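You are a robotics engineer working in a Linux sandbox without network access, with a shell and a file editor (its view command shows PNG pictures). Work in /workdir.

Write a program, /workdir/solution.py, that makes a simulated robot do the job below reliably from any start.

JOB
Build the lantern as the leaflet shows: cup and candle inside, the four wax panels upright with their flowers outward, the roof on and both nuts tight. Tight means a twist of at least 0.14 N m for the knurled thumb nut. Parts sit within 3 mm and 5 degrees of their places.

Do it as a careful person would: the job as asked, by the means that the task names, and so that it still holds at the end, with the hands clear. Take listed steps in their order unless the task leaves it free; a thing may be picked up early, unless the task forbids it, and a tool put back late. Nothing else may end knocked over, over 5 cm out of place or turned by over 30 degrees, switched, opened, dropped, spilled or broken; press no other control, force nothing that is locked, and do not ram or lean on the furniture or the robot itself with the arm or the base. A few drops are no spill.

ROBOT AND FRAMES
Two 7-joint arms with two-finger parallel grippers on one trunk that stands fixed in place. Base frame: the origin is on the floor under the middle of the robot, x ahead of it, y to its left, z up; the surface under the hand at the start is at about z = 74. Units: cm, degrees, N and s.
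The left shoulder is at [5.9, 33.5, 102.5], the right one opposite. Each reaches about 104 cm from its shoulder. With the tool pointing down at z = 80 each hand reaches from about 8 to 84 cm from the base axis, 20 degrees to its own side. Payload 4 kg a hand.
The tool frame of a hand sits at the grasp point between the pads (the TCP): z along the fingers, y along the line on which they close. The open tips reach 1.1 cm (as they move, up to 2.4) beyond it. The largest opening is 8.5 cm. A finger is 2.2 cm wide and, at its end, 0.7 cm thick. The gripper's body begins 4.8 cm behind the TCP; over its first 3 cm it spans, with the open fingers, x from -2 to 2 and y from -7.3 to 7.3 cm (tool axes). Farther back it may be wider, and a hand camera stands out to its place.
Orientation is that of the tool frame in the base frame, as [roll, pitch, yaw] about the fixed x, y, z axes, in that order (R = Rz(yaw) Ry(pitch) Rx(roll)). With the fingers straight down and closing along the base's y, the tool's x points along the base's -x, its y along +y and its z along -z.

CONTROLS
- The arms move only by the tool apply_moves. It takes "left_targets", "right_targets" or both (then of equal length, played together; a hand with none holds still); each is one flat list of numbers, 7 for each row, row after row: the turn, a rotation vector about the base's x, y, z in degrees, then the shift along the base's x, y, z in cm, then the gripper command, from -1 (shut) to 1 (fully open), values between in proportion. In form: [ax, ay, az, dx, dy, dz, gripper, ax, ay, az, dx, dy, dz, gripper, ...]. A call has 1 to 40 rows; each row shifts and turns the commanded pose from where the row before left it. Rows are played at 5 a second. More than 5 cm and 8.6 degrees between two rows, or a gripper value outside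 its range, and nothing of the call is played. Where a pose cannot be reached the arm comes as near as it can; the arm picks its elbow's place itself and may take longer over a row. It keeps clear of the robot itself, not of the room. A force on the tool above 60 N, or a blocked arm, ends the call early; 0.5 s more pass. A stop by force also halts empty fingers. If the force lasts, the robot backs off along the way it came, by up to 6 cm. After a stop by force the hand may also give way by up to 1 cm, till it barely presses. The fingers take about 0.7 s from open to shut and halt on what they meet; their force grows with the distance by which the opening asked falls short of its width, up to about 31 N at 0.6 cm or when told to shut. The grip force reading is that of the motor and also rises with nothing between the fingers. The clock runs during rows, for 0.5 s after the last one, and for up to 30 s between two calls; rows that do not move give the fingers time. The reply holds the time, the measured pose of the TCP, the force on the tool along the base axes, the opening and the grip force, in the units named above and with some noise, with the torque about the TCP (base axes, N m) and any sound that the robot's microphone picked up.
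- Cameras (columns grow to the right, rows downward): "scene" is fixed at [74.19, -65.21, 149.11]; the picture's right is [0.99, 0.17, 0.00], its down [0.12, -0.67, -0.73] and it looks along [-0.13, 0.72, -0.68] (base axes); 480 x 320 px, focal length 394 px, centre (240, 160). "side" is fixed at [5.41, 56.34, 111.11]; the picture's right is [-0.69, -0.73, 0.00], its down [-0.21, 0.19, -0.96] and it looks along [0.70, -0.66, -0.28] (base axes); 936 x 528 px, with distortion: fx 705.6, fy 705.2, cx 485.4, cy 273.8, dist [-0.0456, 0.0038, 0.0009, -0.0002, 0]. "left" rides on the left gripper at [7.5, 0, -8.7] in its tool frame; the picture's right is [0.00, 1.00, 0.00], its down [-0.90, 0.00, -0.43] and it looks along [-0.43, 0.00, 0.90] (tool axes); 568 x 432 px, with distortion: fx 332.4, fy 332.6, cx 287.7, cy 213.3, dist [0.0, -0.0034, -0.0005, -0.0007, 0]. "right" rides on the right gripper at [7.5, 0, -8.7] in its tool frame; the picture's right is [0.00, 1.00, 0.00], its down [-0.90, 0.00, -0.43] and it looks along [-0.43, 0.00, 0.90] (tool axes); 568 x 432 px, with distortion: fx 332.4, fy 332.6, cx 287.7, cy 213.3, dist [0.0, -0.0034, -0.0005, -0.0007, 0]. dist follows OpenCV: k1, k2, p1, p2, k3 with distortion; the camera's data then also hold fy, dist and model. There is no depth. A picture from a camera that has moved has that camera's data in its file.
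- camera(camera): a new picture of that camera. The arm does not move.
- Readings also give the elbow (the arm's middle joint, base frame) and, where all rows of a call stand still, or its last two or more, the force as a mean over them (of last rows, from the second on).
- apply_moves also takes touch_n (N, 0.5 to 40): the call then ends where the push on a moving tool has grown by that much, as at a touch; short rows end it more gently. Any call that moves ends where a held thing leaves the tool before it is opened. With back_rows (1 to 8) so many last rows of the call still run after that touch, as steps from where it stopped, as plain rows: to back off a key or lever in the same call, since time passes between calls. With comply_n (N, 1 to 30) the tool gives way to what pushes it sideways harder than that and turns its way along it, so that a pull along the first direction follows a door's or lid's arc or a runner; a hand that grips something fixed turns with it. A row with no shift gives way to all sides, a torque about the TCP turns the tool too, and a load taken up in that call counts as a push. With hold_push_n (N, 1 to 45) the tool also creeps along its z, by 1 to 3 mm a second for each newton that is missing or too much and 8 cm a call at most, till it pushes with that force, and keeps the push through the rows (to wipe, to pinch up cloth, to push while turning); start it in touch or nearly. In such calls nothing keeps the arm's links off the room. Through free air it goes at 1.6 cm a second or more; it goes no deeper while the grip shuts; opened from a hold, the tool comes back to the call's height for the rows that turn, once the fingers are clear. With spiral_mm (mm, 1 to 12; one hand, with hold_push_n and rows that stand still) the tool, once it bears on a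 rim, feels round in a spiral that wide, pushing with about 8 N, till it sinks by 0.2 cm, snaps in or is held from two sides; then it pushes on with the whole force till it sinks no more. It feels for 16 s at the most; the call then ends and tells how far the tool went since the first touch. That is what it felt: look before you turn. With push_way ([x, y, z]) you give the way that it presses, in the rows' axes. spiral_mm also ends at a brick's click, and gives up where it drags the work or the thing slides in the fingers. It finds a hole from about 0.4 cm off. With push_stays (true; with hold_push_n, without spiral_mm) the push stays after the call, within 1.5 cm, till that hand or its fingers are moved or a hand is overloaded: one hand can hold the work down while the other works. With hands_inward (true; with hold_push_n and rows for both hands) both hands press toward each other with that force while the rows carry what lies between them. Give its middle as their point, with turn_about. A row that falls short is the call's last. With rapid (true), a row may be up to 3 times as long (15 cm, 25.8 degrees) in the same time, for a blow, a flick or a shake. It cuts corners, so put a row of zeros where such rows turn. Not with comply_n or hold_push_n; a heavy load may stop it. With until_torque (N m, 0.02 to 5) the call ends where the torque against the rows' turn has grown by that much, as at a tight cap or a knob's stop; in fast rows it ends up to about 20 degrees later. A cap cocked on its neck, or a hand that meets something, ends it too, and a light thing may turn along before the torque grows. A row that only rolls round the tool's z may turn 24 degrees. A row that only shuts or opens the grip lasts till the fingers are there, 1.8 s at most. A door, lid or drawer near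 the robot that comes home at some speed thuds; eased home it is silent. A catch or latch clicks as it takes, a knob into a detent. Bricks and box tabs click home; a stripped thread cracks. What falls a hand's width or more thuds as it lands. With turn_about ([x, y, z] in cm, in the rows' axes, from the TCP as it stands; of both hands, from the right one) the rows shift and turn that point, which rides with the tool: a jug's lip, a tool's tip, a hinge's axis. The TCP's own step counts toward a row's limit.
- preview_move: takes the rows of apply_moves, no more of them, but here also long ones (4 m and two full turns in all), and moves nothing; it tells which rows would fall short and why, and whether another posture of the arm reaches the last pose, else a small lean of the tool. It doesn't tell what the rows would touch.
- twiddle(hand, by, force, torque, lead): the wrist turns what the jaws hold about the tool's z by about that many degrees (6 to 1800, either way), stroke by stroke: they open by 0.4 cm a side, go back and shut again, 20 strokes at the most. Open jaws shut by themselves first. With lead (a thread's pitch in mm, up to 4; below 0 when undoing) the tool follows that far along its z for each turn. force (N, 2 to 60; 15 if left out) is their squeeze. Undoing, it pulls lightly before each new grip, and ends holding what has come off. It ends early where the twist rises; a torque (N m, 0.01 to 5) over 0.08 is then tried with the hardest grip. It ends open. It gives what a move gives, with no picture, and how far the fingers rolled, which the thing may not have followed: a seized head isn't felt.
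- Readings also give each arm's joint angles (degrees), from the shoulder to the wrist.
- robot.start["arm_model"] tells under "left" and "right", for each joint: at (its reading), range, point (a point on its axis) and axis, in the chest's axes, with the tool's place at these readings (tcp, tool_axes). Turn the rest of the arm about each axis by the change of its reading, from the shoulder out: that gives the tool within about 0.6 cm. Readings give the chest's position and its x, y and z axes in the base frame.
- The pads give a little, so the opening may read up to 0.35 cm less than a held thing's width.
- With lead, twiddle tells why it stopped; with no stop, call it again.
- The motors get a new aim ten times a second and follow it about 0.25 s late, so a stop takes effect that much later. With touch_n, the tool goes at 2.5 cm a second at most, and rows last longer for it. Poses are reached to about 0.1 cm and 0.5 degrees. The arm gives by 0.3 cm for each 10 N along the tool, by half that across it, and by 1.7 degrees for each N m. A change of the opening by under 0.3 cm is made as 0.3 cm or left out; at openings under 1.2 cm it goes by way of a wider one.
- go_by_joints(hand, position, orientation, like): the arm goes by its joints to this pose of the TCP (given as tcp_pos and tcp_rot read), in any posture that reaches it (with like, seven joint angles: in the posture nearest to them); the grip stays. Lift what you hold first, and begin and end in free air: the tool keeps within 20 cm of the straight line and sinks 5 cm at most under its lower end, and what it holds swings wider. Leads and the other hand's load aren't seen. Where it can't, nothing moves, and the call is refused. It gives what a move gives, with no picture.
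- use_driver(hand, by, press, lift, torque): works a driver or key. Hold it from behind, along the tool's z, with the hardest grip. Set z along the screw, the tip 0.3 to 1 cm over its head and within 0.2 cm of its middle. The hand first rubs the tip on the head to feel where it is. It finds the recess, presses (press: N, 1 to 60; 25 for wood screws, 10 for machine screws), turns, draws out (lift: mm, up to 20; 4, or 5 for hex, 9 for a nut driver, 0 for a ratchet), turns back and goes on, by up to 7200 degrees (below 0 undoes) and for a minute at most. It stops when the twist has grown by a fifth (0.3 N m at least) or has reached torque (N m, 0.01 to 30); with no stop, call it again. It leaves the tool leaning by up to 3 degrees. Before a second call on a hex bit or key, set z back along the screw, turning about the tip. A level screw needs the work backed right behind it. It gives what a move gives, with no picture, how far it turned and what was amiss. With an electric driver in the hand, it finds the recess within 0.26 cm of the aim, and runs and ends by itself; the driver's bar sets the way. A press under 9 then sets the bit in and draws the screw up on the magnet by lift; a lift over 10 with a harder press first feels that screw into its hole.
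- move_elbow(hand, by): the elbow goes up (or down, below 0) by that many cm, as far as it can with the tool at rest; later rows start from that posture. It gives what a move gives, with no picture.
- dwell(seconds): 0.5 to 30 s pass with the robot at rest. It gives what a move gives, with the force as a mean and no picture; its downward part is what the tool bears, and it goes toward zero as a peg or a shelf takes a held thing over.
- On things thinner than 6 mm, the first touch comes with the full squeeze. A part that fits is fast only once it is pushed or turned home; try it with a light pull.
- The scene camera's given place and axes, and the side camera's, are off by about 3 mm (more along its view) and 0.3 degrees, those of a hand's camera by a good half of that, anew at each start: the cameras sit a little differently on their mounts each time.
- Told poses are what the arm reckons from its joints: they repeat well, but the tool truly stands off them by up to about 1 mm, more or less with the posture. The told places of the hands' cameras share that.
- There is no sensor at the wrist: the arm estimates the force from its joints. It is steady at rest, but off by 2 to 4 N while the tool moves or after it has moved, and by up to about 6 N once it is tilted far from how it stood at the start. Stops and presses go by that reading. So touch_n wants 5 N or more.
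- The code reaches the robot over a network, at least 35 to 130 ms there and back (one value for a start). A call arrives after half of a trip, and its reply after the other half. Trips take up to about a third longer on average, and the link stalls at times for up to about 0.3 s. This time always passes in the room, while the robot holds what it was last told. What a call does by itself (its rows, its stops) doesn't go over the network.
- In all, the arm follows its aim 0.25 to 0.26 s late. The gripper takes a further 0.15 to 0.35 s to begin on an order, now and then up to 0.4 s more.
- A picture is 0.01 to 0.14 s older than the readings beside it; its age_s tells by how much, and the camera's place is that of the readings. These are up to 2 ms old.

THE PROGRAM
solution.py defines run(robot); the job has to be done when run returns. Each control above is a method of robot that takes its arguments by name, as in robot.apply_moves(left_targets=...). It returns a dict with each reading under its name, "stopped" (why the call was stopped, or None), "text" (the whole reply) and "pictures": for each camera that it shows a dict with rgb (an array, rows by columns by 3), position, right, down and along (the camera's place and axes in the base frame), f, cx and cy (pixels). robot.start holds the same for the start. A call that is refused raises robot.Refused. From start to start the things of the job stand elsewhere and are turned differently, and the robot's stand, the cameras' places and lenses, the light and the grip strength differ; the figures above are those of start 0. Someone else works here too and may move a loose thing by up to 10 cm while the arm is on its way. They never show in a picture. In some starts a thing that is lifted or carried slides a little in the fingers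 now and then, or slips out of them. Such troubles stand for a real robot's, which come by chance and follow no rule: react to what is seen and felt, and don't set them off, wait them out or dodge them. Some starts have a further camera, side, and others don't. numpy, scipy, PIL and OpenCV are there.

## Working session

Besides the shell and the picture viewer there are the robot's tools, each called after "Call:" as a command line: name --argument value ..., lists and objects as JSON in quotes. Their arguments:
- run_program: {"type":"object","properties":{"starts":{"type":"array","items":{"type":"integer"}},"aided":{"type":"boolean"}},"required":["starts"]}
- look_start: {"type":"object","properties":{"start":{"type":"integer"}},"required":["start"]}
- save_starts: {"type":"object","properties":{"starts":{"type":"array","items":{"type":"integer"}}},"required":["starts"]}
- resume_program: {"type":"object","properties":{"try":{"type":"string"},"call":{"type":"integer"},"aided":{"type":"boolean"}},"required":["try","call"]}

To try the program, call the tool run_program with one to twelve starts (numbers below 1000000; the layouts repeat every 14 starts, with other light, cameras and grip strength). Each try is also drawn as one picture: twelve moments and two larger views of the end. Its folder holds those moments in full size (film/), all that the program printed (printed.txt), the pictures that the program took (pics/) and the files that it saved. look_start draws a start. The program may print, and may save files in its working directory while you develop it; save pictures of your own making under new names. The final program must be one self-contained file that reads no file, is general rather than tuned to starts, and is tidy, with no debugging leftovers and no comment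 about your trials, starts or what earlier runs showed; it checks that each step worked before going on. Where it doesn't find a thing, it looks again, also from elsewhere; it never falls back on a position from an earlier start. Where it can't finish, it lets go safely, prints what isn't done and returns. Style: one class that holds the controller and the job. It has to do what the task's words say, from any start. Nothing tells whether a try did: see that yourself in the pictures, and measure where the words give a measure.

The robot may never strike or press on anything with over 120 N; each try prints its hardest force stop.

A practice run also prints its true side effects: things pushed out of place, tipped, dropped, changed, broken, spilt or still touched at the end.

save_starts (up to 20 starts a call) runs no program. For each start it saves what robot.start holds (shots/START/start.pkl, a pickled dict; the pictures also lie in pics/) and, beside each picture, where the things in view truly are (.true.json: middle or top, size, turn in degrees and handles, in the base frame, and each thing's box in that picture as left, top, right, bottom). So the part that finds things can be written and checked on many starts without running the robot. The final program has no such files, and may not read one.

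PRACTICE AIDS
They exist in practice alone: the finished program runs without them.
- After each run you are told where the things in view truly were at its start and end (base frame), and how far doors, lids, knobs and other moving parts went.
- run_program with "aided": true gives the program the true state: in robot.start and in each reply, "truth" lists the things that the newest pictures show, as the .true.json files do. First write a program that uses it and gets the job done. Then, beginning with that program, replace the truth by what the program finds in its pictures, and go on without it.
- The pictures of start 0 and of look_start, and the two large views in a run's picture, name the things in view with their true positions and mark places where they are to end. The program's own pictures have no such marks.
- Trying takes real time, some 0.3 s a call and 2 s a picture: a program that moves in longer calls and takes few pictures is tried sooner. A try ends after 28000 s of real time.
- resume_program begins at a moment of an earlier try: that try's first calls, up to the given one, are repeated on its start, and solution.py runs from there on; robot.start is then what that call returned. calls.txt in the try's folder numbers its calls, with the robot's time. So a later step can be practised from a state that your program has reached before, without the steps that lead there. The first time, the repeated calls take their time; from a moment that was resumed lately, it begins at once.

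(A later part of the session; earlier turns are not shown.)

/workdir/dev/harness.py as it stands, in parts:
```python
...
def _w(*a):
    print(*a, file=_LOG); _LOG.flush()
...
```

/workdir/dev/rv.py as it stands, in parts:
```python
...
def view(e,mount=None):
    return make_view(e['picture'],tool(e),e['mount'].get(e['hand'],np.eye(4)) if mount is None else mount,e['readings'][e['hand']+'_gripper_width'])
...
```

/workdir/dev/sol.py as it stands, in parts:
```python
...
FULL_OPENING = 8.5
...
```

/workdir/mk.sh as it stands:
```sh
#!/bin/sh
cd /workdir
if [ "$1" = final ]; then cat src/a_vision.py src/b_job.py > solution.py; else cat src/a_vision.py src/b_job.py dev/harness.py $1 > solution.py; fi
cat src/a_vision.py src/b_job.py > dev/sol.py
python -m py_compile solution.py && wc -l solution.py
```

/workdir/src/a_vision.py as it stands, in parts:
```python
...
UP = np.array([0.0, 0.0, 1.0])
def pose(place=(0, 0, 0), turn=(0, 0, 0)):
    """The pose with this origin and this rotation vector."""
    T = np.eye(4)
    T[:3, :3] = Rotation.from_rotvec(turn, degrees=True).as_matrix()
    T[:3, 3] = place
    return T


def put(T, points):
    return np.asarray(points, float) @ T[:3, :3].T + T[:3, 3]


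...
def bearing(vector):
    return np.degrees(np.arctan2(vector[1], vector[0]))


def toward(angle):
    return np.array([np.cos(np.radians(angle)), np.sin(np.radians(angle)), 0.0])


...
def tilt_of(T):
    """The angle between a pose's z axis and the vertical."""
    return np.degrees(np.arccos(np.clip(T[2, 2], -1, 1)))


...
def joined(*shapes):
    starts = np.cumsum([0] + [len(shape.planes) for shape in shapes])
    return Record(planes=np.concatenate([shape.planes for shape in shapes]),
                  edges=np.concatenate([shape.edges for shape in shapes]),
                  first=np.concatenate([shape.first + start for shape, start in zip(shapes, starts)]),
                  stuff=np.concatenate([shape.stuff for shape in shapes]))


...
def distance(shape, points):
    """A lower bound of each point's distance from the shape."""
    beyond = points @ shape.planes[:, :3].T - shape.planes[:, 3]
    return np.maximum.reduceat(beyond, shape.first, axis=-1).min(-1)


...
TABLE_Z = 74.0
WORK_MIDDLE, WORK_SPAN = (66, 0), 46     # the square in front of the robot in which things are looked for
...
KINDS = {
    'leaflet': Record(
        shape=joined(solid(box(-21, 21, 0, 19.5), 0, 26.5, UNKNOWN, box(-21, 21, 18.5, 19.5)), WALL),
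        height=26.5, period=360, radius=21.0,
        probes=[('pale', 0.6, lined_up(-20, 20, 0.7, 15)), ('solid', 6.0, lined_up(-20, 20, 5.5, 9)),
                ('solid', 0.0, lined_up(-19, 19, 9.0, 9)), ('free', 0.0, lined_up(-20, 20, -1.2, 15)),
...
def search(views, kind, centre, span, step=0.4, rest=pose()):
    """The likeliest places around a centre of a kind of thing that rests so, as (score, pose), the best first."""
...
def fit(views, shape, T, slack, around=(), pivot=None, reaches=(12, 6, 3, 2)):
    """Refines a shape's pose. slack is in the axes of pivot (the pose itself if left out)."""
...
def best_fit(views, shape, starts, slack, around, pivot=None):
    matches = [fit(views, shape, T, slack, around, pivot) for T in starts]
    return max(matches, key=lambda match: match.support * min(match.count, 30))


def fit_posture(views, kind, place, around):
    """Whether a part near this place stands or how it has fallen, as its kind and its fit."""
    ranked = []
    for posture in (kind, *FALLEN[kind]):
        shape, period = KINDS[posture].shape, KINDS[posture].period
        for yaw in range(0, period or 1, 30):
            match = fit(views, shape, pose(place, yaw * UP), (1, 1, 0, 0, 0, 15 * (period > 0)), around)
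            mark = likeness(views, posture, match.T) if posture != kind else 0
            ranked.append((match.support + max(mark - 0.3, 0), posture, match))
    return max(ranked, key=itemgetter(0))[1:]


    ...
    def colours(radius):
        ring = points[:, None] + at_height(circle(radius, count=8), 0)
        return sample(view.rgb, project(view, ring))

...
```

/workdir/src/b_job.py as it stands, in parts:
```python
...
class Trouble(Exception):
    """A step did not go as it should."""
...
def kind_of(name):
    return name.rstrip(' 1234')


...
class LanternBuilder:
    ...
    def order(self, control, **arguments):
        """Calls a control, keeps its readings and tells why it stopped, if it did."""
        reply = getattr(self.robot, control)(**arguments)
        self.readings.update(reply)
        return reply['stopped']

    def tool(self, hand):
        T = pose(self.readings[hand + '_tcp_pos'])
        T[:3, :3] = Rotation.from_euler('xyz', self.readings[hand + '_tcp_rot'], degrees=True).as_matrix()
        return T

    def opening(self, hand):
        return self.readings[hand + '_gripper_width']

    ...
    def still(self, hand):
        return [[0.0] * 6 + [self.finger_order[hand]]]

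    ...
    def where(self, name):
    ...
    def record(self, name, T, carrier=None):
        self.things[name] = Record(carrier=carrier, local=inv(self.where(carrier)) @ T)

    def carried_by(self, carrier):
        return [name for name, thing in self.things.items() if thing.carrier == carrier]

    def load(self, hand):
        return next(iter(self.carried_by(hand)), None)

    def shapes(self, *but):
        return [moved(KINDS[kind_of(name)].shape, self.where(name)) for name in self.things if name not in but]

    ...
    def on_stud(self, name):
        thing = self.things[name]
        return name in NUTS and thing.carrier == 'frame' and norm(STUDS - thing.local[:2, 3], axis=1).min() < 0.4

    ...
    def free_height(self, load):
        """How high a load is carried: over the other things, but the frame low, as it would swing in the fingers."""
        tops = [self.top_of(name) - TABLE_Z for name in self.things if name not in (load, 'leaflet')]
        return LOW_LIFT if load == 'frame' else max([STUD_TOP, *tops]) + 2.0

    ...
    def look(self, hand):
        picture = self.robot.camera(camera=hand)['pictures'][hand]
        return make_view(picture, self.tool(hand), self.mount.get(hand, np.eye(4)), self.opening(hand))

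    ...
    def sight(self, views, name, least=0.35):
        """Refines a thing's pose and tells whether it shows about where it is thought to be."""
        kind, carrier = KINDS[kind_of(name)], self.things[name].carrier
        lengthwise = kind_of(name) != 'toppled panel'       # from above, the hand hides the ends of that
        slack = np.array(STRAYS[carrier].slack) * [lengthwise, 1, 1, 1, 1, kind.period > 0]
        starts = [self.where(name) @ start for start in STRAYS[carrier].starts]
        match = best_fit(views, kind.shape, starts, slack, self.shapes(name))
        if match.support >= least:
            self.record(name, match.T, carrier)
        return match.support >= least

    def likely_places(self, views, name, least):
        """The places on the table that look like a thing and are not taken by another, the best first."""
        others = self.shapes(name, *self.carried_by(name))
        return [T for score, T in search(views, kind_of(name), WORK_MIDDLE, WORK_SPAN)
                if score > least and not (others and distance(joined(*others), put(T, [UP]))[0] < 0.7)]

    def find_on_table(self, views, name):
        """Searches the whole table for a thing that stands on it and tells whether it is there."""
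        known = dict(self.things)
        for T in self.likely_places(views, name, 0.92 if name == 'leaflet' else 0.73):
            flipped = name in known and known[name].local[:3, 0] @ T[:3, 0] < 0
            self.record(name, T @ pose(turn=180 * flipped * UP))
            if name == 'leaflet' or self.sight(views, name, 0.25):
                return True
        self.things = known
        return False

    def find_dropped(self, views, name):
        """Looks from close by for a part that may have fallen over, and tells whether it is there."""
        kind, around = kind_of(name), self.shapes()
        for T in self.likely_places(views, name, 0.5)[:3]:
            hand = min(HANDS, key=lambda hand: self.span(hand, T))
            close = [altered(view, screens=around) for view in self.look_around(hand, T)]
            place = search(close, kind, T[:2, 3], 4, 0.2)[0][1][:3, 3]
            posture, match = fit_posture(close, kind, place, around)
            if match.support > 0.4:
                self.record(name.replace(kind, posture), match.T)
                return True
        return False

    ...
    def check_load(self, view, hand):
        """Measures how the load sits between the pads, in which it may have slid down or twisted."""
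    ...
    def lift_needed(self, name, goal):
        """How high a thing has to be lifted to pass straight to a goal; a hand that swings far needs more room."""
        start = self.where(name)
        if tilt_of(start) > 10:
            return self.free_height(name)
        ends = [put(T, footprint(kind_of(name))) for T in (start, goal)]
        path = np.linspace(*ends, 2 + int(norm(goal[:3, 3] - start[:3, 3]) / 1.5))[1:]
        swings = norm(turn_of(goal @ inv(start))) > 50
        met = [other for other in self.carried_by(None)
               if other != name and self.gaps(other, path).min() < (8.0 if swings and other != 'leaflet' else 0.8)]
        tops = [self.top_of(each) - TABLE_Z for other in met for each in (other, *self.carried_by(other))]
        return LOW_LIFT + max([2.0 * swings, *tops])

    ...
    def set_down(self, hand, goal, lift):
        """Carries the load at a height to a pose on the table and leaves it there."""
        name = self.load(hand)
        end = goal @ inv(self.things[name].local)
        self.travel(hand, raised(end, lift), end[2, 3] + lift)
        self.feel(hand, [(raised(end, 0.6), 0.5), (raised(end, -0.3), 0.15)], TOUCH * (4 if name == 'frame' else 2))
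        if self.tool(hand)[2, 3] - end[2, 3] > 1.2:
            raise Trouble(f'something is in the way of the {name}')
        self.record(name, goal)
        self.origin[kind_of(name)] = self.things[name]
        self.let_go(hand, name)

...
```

```bash
cd /workdir && python - <<'E'
p='src/a_vision.py'; s=open(p).read()
s=s.replace('''def fit_posture(views''','''def fit_propped(views, shape, T, around):
    """The fit of a flat thing near this pose that rests with one edge on something low."""
    level = pose((*T[:2, 3], TABLE_Z), bearing(T[:3, 0]) * UP)
    starts = [level @ pose(0.8 * UP, 8 * toward(angle)) for angle in range(0, 360, 45)]
    return best_fit(views, shape, starts, (0.7, 0.7, 0.5, 4, 4, 3), around)


def fit_posture(views''')
open(p,'w').write(s)
p='src/b_job.py'; s=open(p).read()
s=s.replace('''        match = best_fit(views, kind.shape, starts, slack, self.shapes(name))
        if match.support >= least:
''','''        match = best_fit(views, kind.shape, starts, slack, self.shapes(name))
        if (name, carrier) == ('roof', None) and match.support < 0.6:
            propped = fit_propped(views, kind.shape, match.T, self.shapes(name))
            match = propped if propped.support > max(match.support + 0.15, 0.55) else match
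        if match.support >= least:
''')
old=s[s.index("    def likely_places(self"):s.index("    def find_dropped(self")]
new='''    def likely_places(self, views, name, least):
        """(score, pose) for places on the table that look like a thing and are not taken by another, the best first."""
        others = self.shapes(name, *self.carried_by(name))
        return [(score, T) for score, T in search(views, kind_of(name), WORK_MIDDLE, WORK_SPAN)
                if score > least and not (others and distance(joined(*others), put(T, [UP]))[0] < 0.7)]

    def find_on_table(self, views, name):
        """Searches the whole table for a thing and tells whether it is there; clear edges make up for weak colours."""
        known = dict(self.things)
        for score, T in self.likely_places(views, name, 0.92 if name == 'leaflet' else 0.6):
            flipped = name in known and known[name].local[:3, 0] @ T[:3, 0] < 0
            self.record(name, T @ pose(turn=180 * flipped * UP))
            if name == 'leaflet' or self.sight(views, name, 0.25 if score > 0.73 else 0.55):
                return True
        self.things = known
        return False

'''
s=s.replace(old,new)
s=s.replace("for T in self.likely_places(views, name, 0.5)[:3]:","for _, T in self.likely_places(views, name, 0.5)[:3]:")
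s=s.replace('''        if self.tool(hand)[2, 3] - end[2, 3] > 1.2:
            raise Trouble(f'something is in the way of the {name}')
''','''        if self.where(name)[2, 3] - goal[2, 3] > 1.2:
            self.check_load(self.look(hand), hand)
        if self.where(name)[2, 3] - goal[2, 3] > 1.2:
            raise Trouble(f'something is in the way of the {name}')
''')
s=s.replace("if tilt_of(start) > 10:\n            return self.free_height(name)","if tilt_of(start) > 4:\n            return self.free_height(name)")
open(p,'w').write(s)
E
awk 'length>120' src/*.py; ./mk.sh; cd dev; cat > t2.py <<'E'
from rv import *
W=load('038_start295')
T=pose((76.6,-12.7,74),37*UP); sh=KINDS['roof'].shape
for idx in ([49,50,51,52],[59],[70],[81],[92],[103],[104]):
    vs=[view(W[i]) for i in idx]; ar=shapes(W[59],'roof')
    m=fit(vs,sh,T,(.7,.7,0,0,0,3),ar); p=fit_propped(vs,sh,m.T,ar); print(idx,round(m.support,2),round(p.support,2),p.T[:3,3],tilt_of(p.T).round(1),bearing(p.T[:3,2]).round())
T=pose((85.3,-11.48,74),24.4*UP)
for idx in ([43,44,45,46],[47],[48]):
    vs=[view(W[i]) for i in idx]; ar=shapes(W[47],'roof')
    m=fit(vs,sh,T,(.7,.7,0,0,0,3),ar); p=fit_propped(vs,sh,m.T,ar); print(idx,round(m.support,2),round(p.support,2),p.T[:3,3],tilt_of(p.T).round(1))
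E
python t2.py
```

```text
1747 solution.py
[49, 50, 51, 52] 0.46 0.83 [ 76.521 -12.746  74.956] 9.0 130.0
[59] 0.27 0.8 [ 76.474 -12.736  74.999] 9.5 129.0
[70] 0.34 0.85 [ 76.451 -12.758  74.957] 9.4 128.0
[81] 0.3 0.77 [ 76.475 -12.767  74.948] 9.2 128.0
[92] 0.26 0.79 [ 76.487 -12.754  74.972] 9.5 129.0
[103] 0.36 0.85 [ 76.476 -12.734  74.973] 9.4 128.0
[104] 0.36 0.85 [ 76.492 -12.738  74.974] 9.5 128.0
[43, 44, 45, 46] 0.82 0.89 [ 85.353 -11.501  74.175] 0.5
[47] 0.92 0.92 [ 85.286 -11.466  73.985] 0.1
[48] 0.94 0.94 [ 85.298 -11.478  74.014] 0.1
```

```bash
cd /workdir && python - <<'E'
p='src/b_job.py'; s=open(p).read()
print([l for l in s.split('\n') if len(l)>120])
E
cat > dev/exp_chaos.py <<'E'


# dev: loads are let slip on purpose, now and then, early in a carry
ROUNDS = 30
_CH = Record(rng=None, armed=False, count=0)
_pick0 = LanternBuilder.pick
def _pick(self, hand, name, grip):
    if _CH.rng is None: _CH.rng = np.random.default_rng(int(abs(self.readings['left_joint angles'][0] * 1000 + self.readings['clock'] * 10)))
    _pick0(self, hand, name, grip)
    _CH.armed = _CH.count < 7 and _CH.rng.random() < {'panel': 0.0, 'nut': 0.5, 'roof': 0.5, 'frame': 0.3, 'cup': 0.35, 'candle': 0.35}.get(kind_of(name), 0.15) and not self.on_stud(name)
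LanternBuilder.pick = _pick
_play0 = LanternBuilder.play
def _play(self, hand, rows, **options):
    name = self.load(hand)
    if name and _CH.armed and len(rows) > 2 and not options:
        _CH.armed = False; _CH.count += 1
        rise = np.cumsum([r[5] for r in rows])
        low = [i for i in range(len(rows) - 2) if rise[:i + 1].max() < 3.6] or [0]
        k = _CH.rng.choice(low); g = min(2 * (self.opening(hand) + 0.45) / FULL_OPENING - 1, 1)
        rows = [list(r) for r in rows]
        if rise.max() > 4: rows = [[0, 0, 0, 0, 0, 0.5 * rows[0][5], -1]] + [[*rows[0][:5], 0.5 * rows[0][5], -1]] + rows[1:]
        for r in rows[k:]: r[6] = g
        _w(f'  CHAOS {name} row {k} of {len(rows)}')
        self.order('apply_moves', **{hand + '_targets': [float(x) for r in rows[:40] for x in r]})
        rows = self.still(hand)
        _play0(self, hand, [[0, 0, 0, 0, 0, 1.0, g]] * 0 + rows) if rise.max() > 4 else (self.things.pop(name), _play0(self, hand, [[0, 0, 0, 0, 0, 2.0, g]] * 2 + rows))
        raise Trouble(f'chaos {name}')
    return _play0(self, hand, rows, **options)
LanternBuilder.play = _play
E
./mk.sh dev/exp_chaos.py
```

```text
[]
1776 solution.py
```

Call:
run_program --starts '[0,1,3,4,7,8,10,12]' --aided true

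```text
start 0: the program ran to its end; ended at 1223 s after 489 calls; force stops 0; side effects: none; picture: runs/039_start0/film.png
truly, at the start (base frame, cm): lantern frame middle [67.8, 8.7, 79.0], turned -160.0 degrees; candle cup middle [64.6, -17.5, 75.1], turned 61.0 degrees; votive candle middle [71.1, -21.2, 76.7], turned -114.0 degrees; flower wax panel middle [51.1, 16.0, 78.2], turned -40.0 degrees; flower wax panel middle [54.1, 19.6, 78.2], turned -40.0 degrees; flower wax panel middle [57.2, 23.3, 78.2], turned -40.0 degrees; flower wax panel middle [60.3, 27.0, 78.2], turned -40.0 degrees; lantern roof middle [83.4, -9.5, 76.3], turned -53.0 degrees; knurled thumb nut middle [59.7, -4.6, 74.8], turned 74.0 degrees; knurled thumb nut middle [79.6, 0.6, 74.8], turned -45.0 degrees; slotted panel block middle [55.7, 21.5, 75.0], turned -40.0 degrees; lantern leaflet middle [80.9, 29.8, 87.3], turned -40.0 degrees
truly, at the end (base frame, cm): lantern frame middle [60.8, 7.3, 79.0], turned -130.0 degrees; candle cup middle [60.8, 7.3, 76.0], turned 111.0 degrees; votive candle middle [60.9, 7.3, 77.8], turned -34.0 degrees; flower wax panel middle [57.9, 4.0, 79.0], turned -40.0 degrees; flower wax panel middle [63.6, 10.6, 79.0], turned 140.0 degrees; flower wax panel middle [57.5, 10.2, 79.0], turned -130.0 degrees; flower wax panel middle [64.1, 4.6, 79.0], turned 50.0 degrees; lantern roof middle [60.8, 7.4, 85.0], turned 50.0 degrees; knurled thumb nut middle [60.2, 13.8, 83.8], turned 67.0 degrees; knurled thumb nut middle [61.3, 0.8, 83.8], turned -33.0 degrees; slotted panel block middle [55.7, 21.5, 75.0], turned -40.0 degrees; lantern leaflet middle [80.9, 29.8, 87.3], turned -40.0 degrees
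Setback: chaos frame.
Setback: the candle slipped out of the fingers.
Setback: chaos roof.
Setback: chaos roof.
Setback: chaos roof.
Setback: chaos roof.
Setback: chaos nut 1.
The lantern is built.

start 1: the program ran to its end; ended at 1166 s after 455 calls; force stops 0; side effects: none; picture: runs/039_start1/film.png
truly, at the start (base frame, cm): lantern frame middle [70.0, 4.1, 79.0], turned 109.0 degrees; candle cup middle [67.8, -17.2, 75.1], turned -165.0 degrees; votive candle middle [73.5, -12.5, 76.7], turned -127.0 degrees; flower wax panel middle [45.8, 6.6, 78.2], turned -37.0 degrees; flower wax panel middle [48.7, 10.5, 78.2], turned -37.0 degrees; flower wax panel middle [51.6, 14.3, 78.2], turned -37.0 degrees; flower wax panel middle [54.5, 18.1, 78.2], turned -37.0 degrees; lantern roof middle [88.5, -16.5, 76.3], turned 117.0 degrees; knurled thumb nut middle [76.2, -20.4, 74.8], turned -16.0 degrees; knurled thumb nut middle [51.5, -10.4, 74.8], turned -89.0 degrees; slotted panel block middle [50.2, 12.4, 75.0], turned -37.0 degrees
truly, at the end (base frame, cm): lantern frame middle [57.9, -0.4, 79.0], turned 136.0 degrees; candle cup middle [57.9, -0.4, 76.0], turned -89.0 degrees; votive candle middle [57.9, -0.4, 77.8], turned -139.0 degrees; flower wax panel middle [54.9, -3.7, 79.0], turned -44.0 degrees; flower wax panel middle [61.1, -3.4, 79.0], turned 46.0 degrees; flower wax panel middle [54.7, 2.6, 79.0], turned -134.0 degrees; flower wax panel middle [60.8, 2.8, 79.0], turned 137.0 degrees; lantern roof middle [57.9, -0.5, 85.0], turned 137.0 degrees; knurled thumb nut middle [64.4, -0.3, 83.8], turned -54.0 degrees; knurled thumb nut middle [51.4, -0.6, 83.8], turned -35.0 degrees; slotted panel block middle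 [50.2, 12.4, 75.0], turned -37.0 degrees
Setback: the cup is no longer where it was.
Setback: the cup slipped out of the fingers.
Setback: the candle slipped out of the fingers.
Setback: the nut 2 slipped out of the fingers.
Setback: the nut 1 slipped out of the fingers.
Setback: the nut 1 slipped out of the fingers.
The lantern is built.

start 3: the program ran to its end; ended at 1284 s after 503 calls; force stops 0; side effects: none; picture: runs/039_start3/film.png
truly, at the start (base frame, cm): lantern frame middle [60.0, 0.0, 79.0], turned -58.0 degrees; candle cup middle [71.6, -29.1, 75.1], turned -77.0 degrees; votive candle middle [71.2, 5.1, 76.7], turned 126.0 degrees; flower wax panel middle [49.4, 10.0, 78.2], turned -28.0 degrees; flower wax panel middle [51.7, 14.3, 78.2], turned -28.0 degrees; flower wax panel middle [53.9, 18.5, 78.2], turned -28.0 degrees; flower wax panel middle [56.2, 22.8, 78.2], turned -28.0 degrees; lantern roof middle [79.3, -13.1, 76.3], turned 161.0 degrees; knurled thumb nut middle [34.5, 4.5, 74.8], turned 148.0 degrees; knurled thumb nut middle [46.3, -6.6, 74.8], turned -38.0 degrees; slotted panel block middle [52.8, 16.4, 75.0], turned -28.0 degrees; lantern leaflet middle [84.0, 20.3, 87.3], turned -50.0 degrees
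truly, at the end (base frame, cm): lantern frame middle [58.6, -0.3, 79.0], turned -45.0 degrees; candle cup middle [58.6, -0.3, 76.0], turned -31.0 degrees; votive candle middle [58.7, -0.3, 77.8], turned 54.0 degrees; flower wax panel middle [55.6, 2.8, 79.0], turned -135.0 degrees; flower wax panel middle [61.8, 2.8, 79.0], turned 135.0 degrees; flower wax panel middle [55.6, -3.4, 79.0], turned -45.0 degrees; flower wax panel middle [61.7, -3.4, 79.0], turned 45.0 degrees; lantern roof middle [58.7, -0.3, 85.0], turned 135.0 degrees; knurled thumb nut middle [65.1, -0.3, 83.8], turned 165.0 degrees; knurled thumb nut middle [52.1, -0.3, 83.8], turned 27.0 degrees; slotted panel block middle [52.8, 16.4, 75.0], turned -28.0 degrees; lantern leaflet middle [84.0, 20.3, 87.3], turned -50.0 degrees
Setback: chaos candle.
Setback: the roof does not sit right in the fingers.
Setback: the roof does not sit right in the fingers.
Setback: the roof slipped out of the fingers.
Setback: the nut 2 slipped out of the fingers.
Setback: the nut 2 is no longer where it was.
Setback: the nut 2 slipped out of the fingers.
Setback: the nut 2 slipped out of the fingers.
The lantern is built.

start 4: the program ran to its end; ended at 1208 s after 475 calls; force stops 0; side effects: none; picture: runs/039_start4/film.png
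truly, at the start (base frame, cm): lantern frame middle [66.9, 6.8, 79.0], turned 128.0 degrees; candle cup middle [66.1, -8.4, 75.1], turned 90.0 degrees; votive candle middle [74.9, -3.0, 76.7], turned 21.0 degrees; flower wax panel middle [46.4, 14.0, 78.2], turned -48.0 degrees; flower wax panel middle [50.0, 17.3, 78.2], turned -48.0 degrees; flower wax panel middle [53.5, 20.5, 78.2], turned -48.0 degrees; flower wax panel middle [57.1, 23.7, 78.2], turned -48.0 degrees; lantern roof middle [91.1, -4.8, 76.3], turned 160.0 degrees; knurled thumb nut middle [72.1, -22.2, 74.8], turned 72.0 degrees; knurled thumb nut middle [54.2, 5.1, 74.8], turned 155.0 degrees; slotted panel block middle [51.8, 18.9, 75.0], turned -48.0 degrees
truly, at the end (base frame, cm): lantern frame middle [62.9, 10.3, 79.0], turned 128.0 degrees; candle cup middle [62.9, 10.3, 76.0], turned 83.0 degrees; votive candle middle [63.0, 10.3, 77.8], turned 26.0 degrees; flower wax panel middle [60.3, 13.8, 79.0], turned -142.0 degrees; flower wax panel middle [66.4, 13.0, 79.0], turned 128.0 degrees; flower wax panel middle [59.5, 7.7, 79.0], turned -52.0 degrees; flower wax panel middle [65.7, 6.8, 79.0], turned 38.0 degrees; lantern roof middle [62.9, 10.2, 85.0], turned 128.0 degrees; knurled thumb nut middle [69.4, 9.6, 83.8], turned 43.0 degrees; knurled thumb nut middle [56.5, 11.1, 83.8], turned 121.0 degrees; slotted panel block middle [51.7, 18.9, 75.0], turned -48.0 degrees
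Setback: chaos candle.
Setback: chaos roof.
Setback: the nut 2 slipped out of the fingers.
Setback: the nut 2 slipped out of the fingers.
Setback: the nut 2 is no longer where it was.
The lantern is built.

start 7: the program ran to its end; ended at 1297 s after 529 calls; force stops 0; side effects: none; picture: runs/039_start7/film.png
truly, at the start (base frame, cm): lantern frame middle [73.3, 15.5, 79.0], turned 173.0 degrees; candle cup middle [61.2, -9.4, 75.1], turned 131.0 degrees; votive candle middle [56.1, 6.5, 76.7], turned 137.0 degrees; flower wax panel middle [47.2, 15.6, 78.2], turned -55.0 degrees; flower wax panel middle [51.1, 18.4, 78.2], turned -55.0 degrees; flower wax panel middle [55.1, 21.2, 78.2], turned -55.0 degrees; flower wax panel middle [59.0, 23.9, 78.2], turned -55.0 degrees; lantern roof middle [86.8, -3.5, 76.3], turned -44.0 degrees; knurled thumb nut middle [92.3, 4.7, 74.8], turned -58.0 degrees; knurled thumb nut middle [69.5, -4.5, 74.8], turned 137.0 degrees; slotted panel block middle [53.1, 19.8, 75.0], turned -55.0 degrees
truly, at the end (base frame, cm): lantern frame middle [64.8, 11.5, 79.0], turned -152.0 degrees; candle cup middle [64.9, 11.5, 76.0], turned 141.0 degrees; votive candle middle [64.9, 11.4, 77.8], turned 112.0 degrees; flower wax panel middle [62.8, 15.4, 79.0], turned -152.0 degrees; flower wax panel middle [68.7, 13.5, 79.0], turned 117.0 degrees; flower wax panel middle [61.0, 9.4, 79.0], turned -62.0 degrees; flower wax panel middle [66.9, 7.6, 79.0], turned 28.0 degrees; lantern roof middle [64.9, 11.5, 85.0], turned 27.0 degrees; knurled thumb nut middle [62.9, 5.3, 83.8], turned -90.0 degrees; knurled thumb nut middle [66.8, 17.7, 83.8], turned -163.0 degrees; slotted panel block middle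 [53.1, 19.8, 75.0], turned -55.0 degrees
Setback: chaos frame.
Setback: chaos frame.
Setback: the cup slipped out of the fingers.
Setback: the candle is no longer where it was.
Setback: the nut 2 slipped out of the fingers.
Setback: the nut 2 slipped out of the fingers.
Setback: the nut 2 slipped out of the fingers.
The lantern is built.

start 8: the program ran to its end; ended at 1688 s after 779 calls; force stops 0; side effects: wl cup on the floor; picture: runs/039_start8/film.png
truly, at the start (base frame, cm): lantern frame middle [66.2, 1.8, 79.0], turned 83.0 degrees; candle cup middle [41.9, 6.2, 75.1], turned 57.0 degrees; votive candle middle [72.1, -22.9, 76.7], turned -30.0 degrees; flower wax panel middle [45.3, 15.9, 78.2], turned -43.0 degrees; flower wax panel middle [48.5, 19.4, 78.2], turned -43.0 degrees; flower wax panel middle [51.8, 22.9, 78.2], turned -43.0 degrees; flower wax panel middle [55.1, 26.4, 78.2], turned -43.0 degrees; lantern roof middle [84.1, -4.1, 76.3], turned -153.0 degrees; knurled thumb nut middle [71.8, 13.6, 74.8], turned -114.0 degrees; knurled thumb nut middle [60.6, 12.0, 74.8], turned 73.0 degrees; slotted panel block middle [50.2, 21.2, 75.0], turned -43.0 degrees; lantern leaflet middle [88.8, 24.3, 87.3], turned -48.0 degrees
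truly, at the end (base frame, cm): lantern frame middle [58.4, 1.3, 79.0], turned 86.0 degrees; candle cup middle [-54.0, -187.4, 2.2], turned 62.0 degrees; votive candle middle [72.1, -22.9, 76.7], turned -30.0 degrees; flower wax panel middle [45.3, 15.9, 78.2], turned -43.0 degrees; flower wax panel middle [48.5, 19.4, 78.2], turned -43.0 degrees; flower wax panel middle [51.8, 22.9, 78.2], turned -43.0 degrees; flower wax panel middle [55.1, 26.4, 78.2], turned -43.0 degrees; lantern roof middle [84.1, -4.1, 76.3], turned -153.0 degrees; knurled thumb nut middle [71.8, 13.6, 74.8], turned -114.0 degrees; knurled thumb nut middle [60.6, 12.0, 74.8], turned 73.0 degrees; slotted panel block middle [50.2, 21.2, 75.0], turned -43.0 degrees
Setback: the cup slipped out of the fingers.
Setback: the cup slipped out of the fingers.
Setback: the cup was not found.
Setback: the cup was not found.
Setback: the cup was not found.
Setback: the cup was not found.
Setback: the cup was not found.
Setback: the cup was not found.
Setback: the cup was not found.
Setback: the cup was not found.
Setback: the cup was not found.
Setback: the cup was not found.
Setback: the cup was not found.
Setback: the cup was not found.
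Setback: the cup was not found.
Setback: the cup was not found.
Setback: the cup was not found.
Setback: the cup was not found.
Setback: the cup was not found.
Setback: the cup was not found.
Setback: the cup was not found.
Setback: the cup was not found.
Setback: the cup was not found.
Setback: the cup was not found.
Setback: the cup was not found.
Setback: the cup was not found.
Setback: the cup was not found.
Setback: the cup was not found.
Setback: the cup was not found.
Setback: the cup was not found.
Not done: cup, candle, panel 1, panel 2, panel 3, panel 4, roof, nut 1, nut 2.

start 10: the program ran to its end; ended at 1606 s after 698 calls; force stops 0; side effects: none; picture: runs/039_start10/film.png
truly, at the start (base frame, cm): lantern frame middle [69.5, 10.2, 79.0], turned -56.0 degrees; candle cup middle [63.2, -0.3, 75.1], turned 58.0 degrees; votive candle middle [72.3, -19.8, 76.7], turned -61.0 degrees; flower wax panel middle [51.7, 19.2, 78.2], turned -58.0 degrees; flower wax panel middle [55.8, 21.8, 78.2], turned -58.0 degrees; flower wax panel middle [59.8, 24.3, 78.2], turned -58.0 degrees; flower wax panel middle [63.9, 26.9, 78.2], turned -58.0 degrees; lantern roof middle [87.9, -5.8, 76.3], turned -56.0 degrees; knurled thumb nut middle [49.1, 1.6, 74.8], turned -13.0 degrees; knurled thumb nut middle [81.3, 4.2, 74.8], turned -36.0 degrees; slotted panel block middle [57.8, 23.0, 75.0], turned -58.0 degrees; lantern leaflet middle [86.7, 27.8, 87.3], turned -52.0 degrees
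truly, at the end (base frame, cm): lantern frame middle [65.2, 12.2, 79.0], turned -56.0 degrees; candle cup middle [65.1, 12.2, 76.0], turned 47.0 degrees; votive candle middle [65.2, 12.1, 77.8], turned -179.0 degrees; flower wax panel middle [61.5, 9.8, 79.0], turned -56.0 degrees; flower wax panel middle [67.5, 8.5, 79.0], turned 33.0 degrees; flower wax panel middle [68.9, 14.7, 79.0], turned 124.0 degrees; flower wax panel middle [62.8, 15.9, 79.0], turned -147.0 degrees; lantern roof middle [65.2, 12.2, 85.0], turned -57.0 degrees; knurled thumb nut middle [58.8, 13.5, 83.8], turned -61.0 degrees; knurled thumb nut middle [71.5, 10.9, 83.8], turned 25.0 degrees; slotted panel block middle [57.7, 23.0, 75.0], turned -58.0 degrees; lantern leaflet middle [86.7, 27.8, 87.3], turned -52.0 degrees
Setback: the candle is no longer where it was.
Setback: chaos candle.
Setback: the candle slipped out of the fingers.
Setback: the candle slipped out of the fingers.
Setback: the panel 2 slipped out of the fingers.
Setback: chaos roof.
Setback: chaos roof.
Setback: chaos roof.
Setback: chaos nut 2.
Setback: the nut 2 slipped out of the fingers.
Setback: the toppled nut 2 slipped out of the fingers.
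Setback: the toppled nut 2 slipped out of the fingers.
The lantern is built.

start 12: the program ran to its end; ended at 1192 s after 467 calls; force stops 0; side effects: none; picture: runs/039_start12/film.png
truly, at the start (base frame, cm): lantern frame middle [70.5, 1.1, 79.0], turned 30.0 degrees; candle cup middle [86.8, -17.9, 75.1], turned -159.0 degrees; votive candle middle [55.2, -7.3, 76.7], turned -57.0 degrees; flower wax panel middle [50.6, 13.1, 78.2], turned -36.0 degrees; flower wax panel middle [53.4, 17.0, 78.2], turned -36.0 degrees; flower wax panel middle [56.3, 20.8, 78.2], turned -36.0 degrees; flower wax panel middle [59.1, 24.7, 78.2], turned -36.0 degrees; lantern roof middle [90.3, -4.4, 76.3], turned -28.0 degrees; knurled thumb nut middle [56.6, -13.4, 74.8], turned 119.0 degrees; knurled thumb nut middle [71.9, -15.5, 74.8], turned 112.0 degrees; slotted panel block middle [54.8, 18.9, 75.0], turned -36.0 degrees; lantern leaflet middle [81.4, 30.2, 87.3], turned -51.0 degrees
truly, at the end (base frame, cm): lantern frame middle [60.9, 4.2, 79.0], turned 56.0 degrees; candle cup middle [60.9, 4.2, 76.0], turned -76.0 degrees; votive candle middle [61.0, 4.2, 77.8], turned 14.0 degrees; flower wax panel middle [58.5, 0.6, 79.0], turned -34.0 degrees; flower wax panel middle [57.2, 6.6, 79.0], turned -124.0 degrees; flower wax panel middle [64.5, 1.7, 79.0], turned 56.0 degrees; flower wax panel middle [63.3, 7.8, 79.0], turned 146.0 degrees; lantern roof middle [61.0, 4.2, 85.0], turned 56.0 degrees; knurled thumb nut middle [62.1, -2.2, 83.8], turned 178.0 degrees; knurled thumb nut middle [59.6, 10.6, 83.8], turned 131.0 degrees; slotted panel block middle [54.8, 18.9, 75.0], turned -36.0 degrees; lantern leaflet middle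 [81.4, 30.2, 87.3], turned -51.0 degrees
Setback: chaos frame.
Setback: the cup slipped out of the fingers.
Setback: chaos roof.
Setback: chaos roof.
Setback: chaos roof.
Setback: the nut 2 slipped out of the fingers.
The lantern is built.
```

```bash
cd /workdir && ls && ls dev runs | head -120 && cat mk.sh && wc -l src/*.py
```

```text
__pycache__
dev
mk.sh
pics
runs
shots
solution.py
src
start0
tools_list.py
dev:
a_v2.py
a_v3.py
a_v4.py
a_v5.py
a_v6.py
a_v7.py
a_v8.py
a_v9pre.py
a_v9wip.py
b_job_old.py
b_v2.py
b_v3.py
b_v4.py
b_v5.py
b_v6.py
b_v7.py
b_v8.py
b_v9pre.py
b_v9wip.py
cam.py
dv.py
exp_base.py
exp_block.py
exp_cal.py
exp_chaos.py
exp_drop.py
exp_nut.py
exp_pass.py
exp_resume.py
exp_scramble.py
exp_survey.py
exp_tip.py
exp_truth.py
exp_tw.py
geo_frame.py
geo_rest.py
harness.py
layouts.pkl
lg.sh
lp.sh
lq.sh
lt.sh
mkresume.py
mktruth.sh
mock.py
mock2.py
mock3.py
mock4.py
mock5.py
mock6.py
mounts.pkl
plan_draw.py
rv.py
sheet.py
sheet_nut.py
sol.py
summ.py
t1.py
t2.py
t_c242.py
t_cal.py
t_cal2.py
t_cam.py
t_close.py
t_col.py
t_fit.py
t_fp.py
t_held.py
t_m6.py
t_moved.py
t_n.py
t_ov.py
t_pad2.py
t_pads.py
t_pass.py
t_post.py
t_post2.py
t_prof.py
t_ps.py
t_refind.py
t_roofin.py
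t_round.py
t_round2.py
t_search.py
t_slide.py
t_slide2.py
t_slide3.py
t_slide4.py
t_stock.py
t_sz.py
t_table.py
t_tables.py
t_tp.py
t_up.py
tables.pkl
truth.py
vis0.py

runs:
002_start0
003_start5
004_start5
006_start0
006_start1
006_start10
006_start11
006_start2
006_start3
006_start4
006_start5
006_start6
006_start7
006_start8
006_start9
007_start2
008_start2
009_start16
009_start2
009_start3
#!/bin/sh
cd /workdir
if [ "$1" = final ]; then cat src/a_vision.py src/b_job.py > solution.py; else cat src/a_vision.py src/b_job.py dev/harness.py $1 > solution.py; fi
cat src/a_vision.py src/b_job.py > dev/sol.py
python -m py_compile solution.py && wc -l solution.py
  648 src/a_vision.py
 1001 src/b_job.py
 1649 total
```

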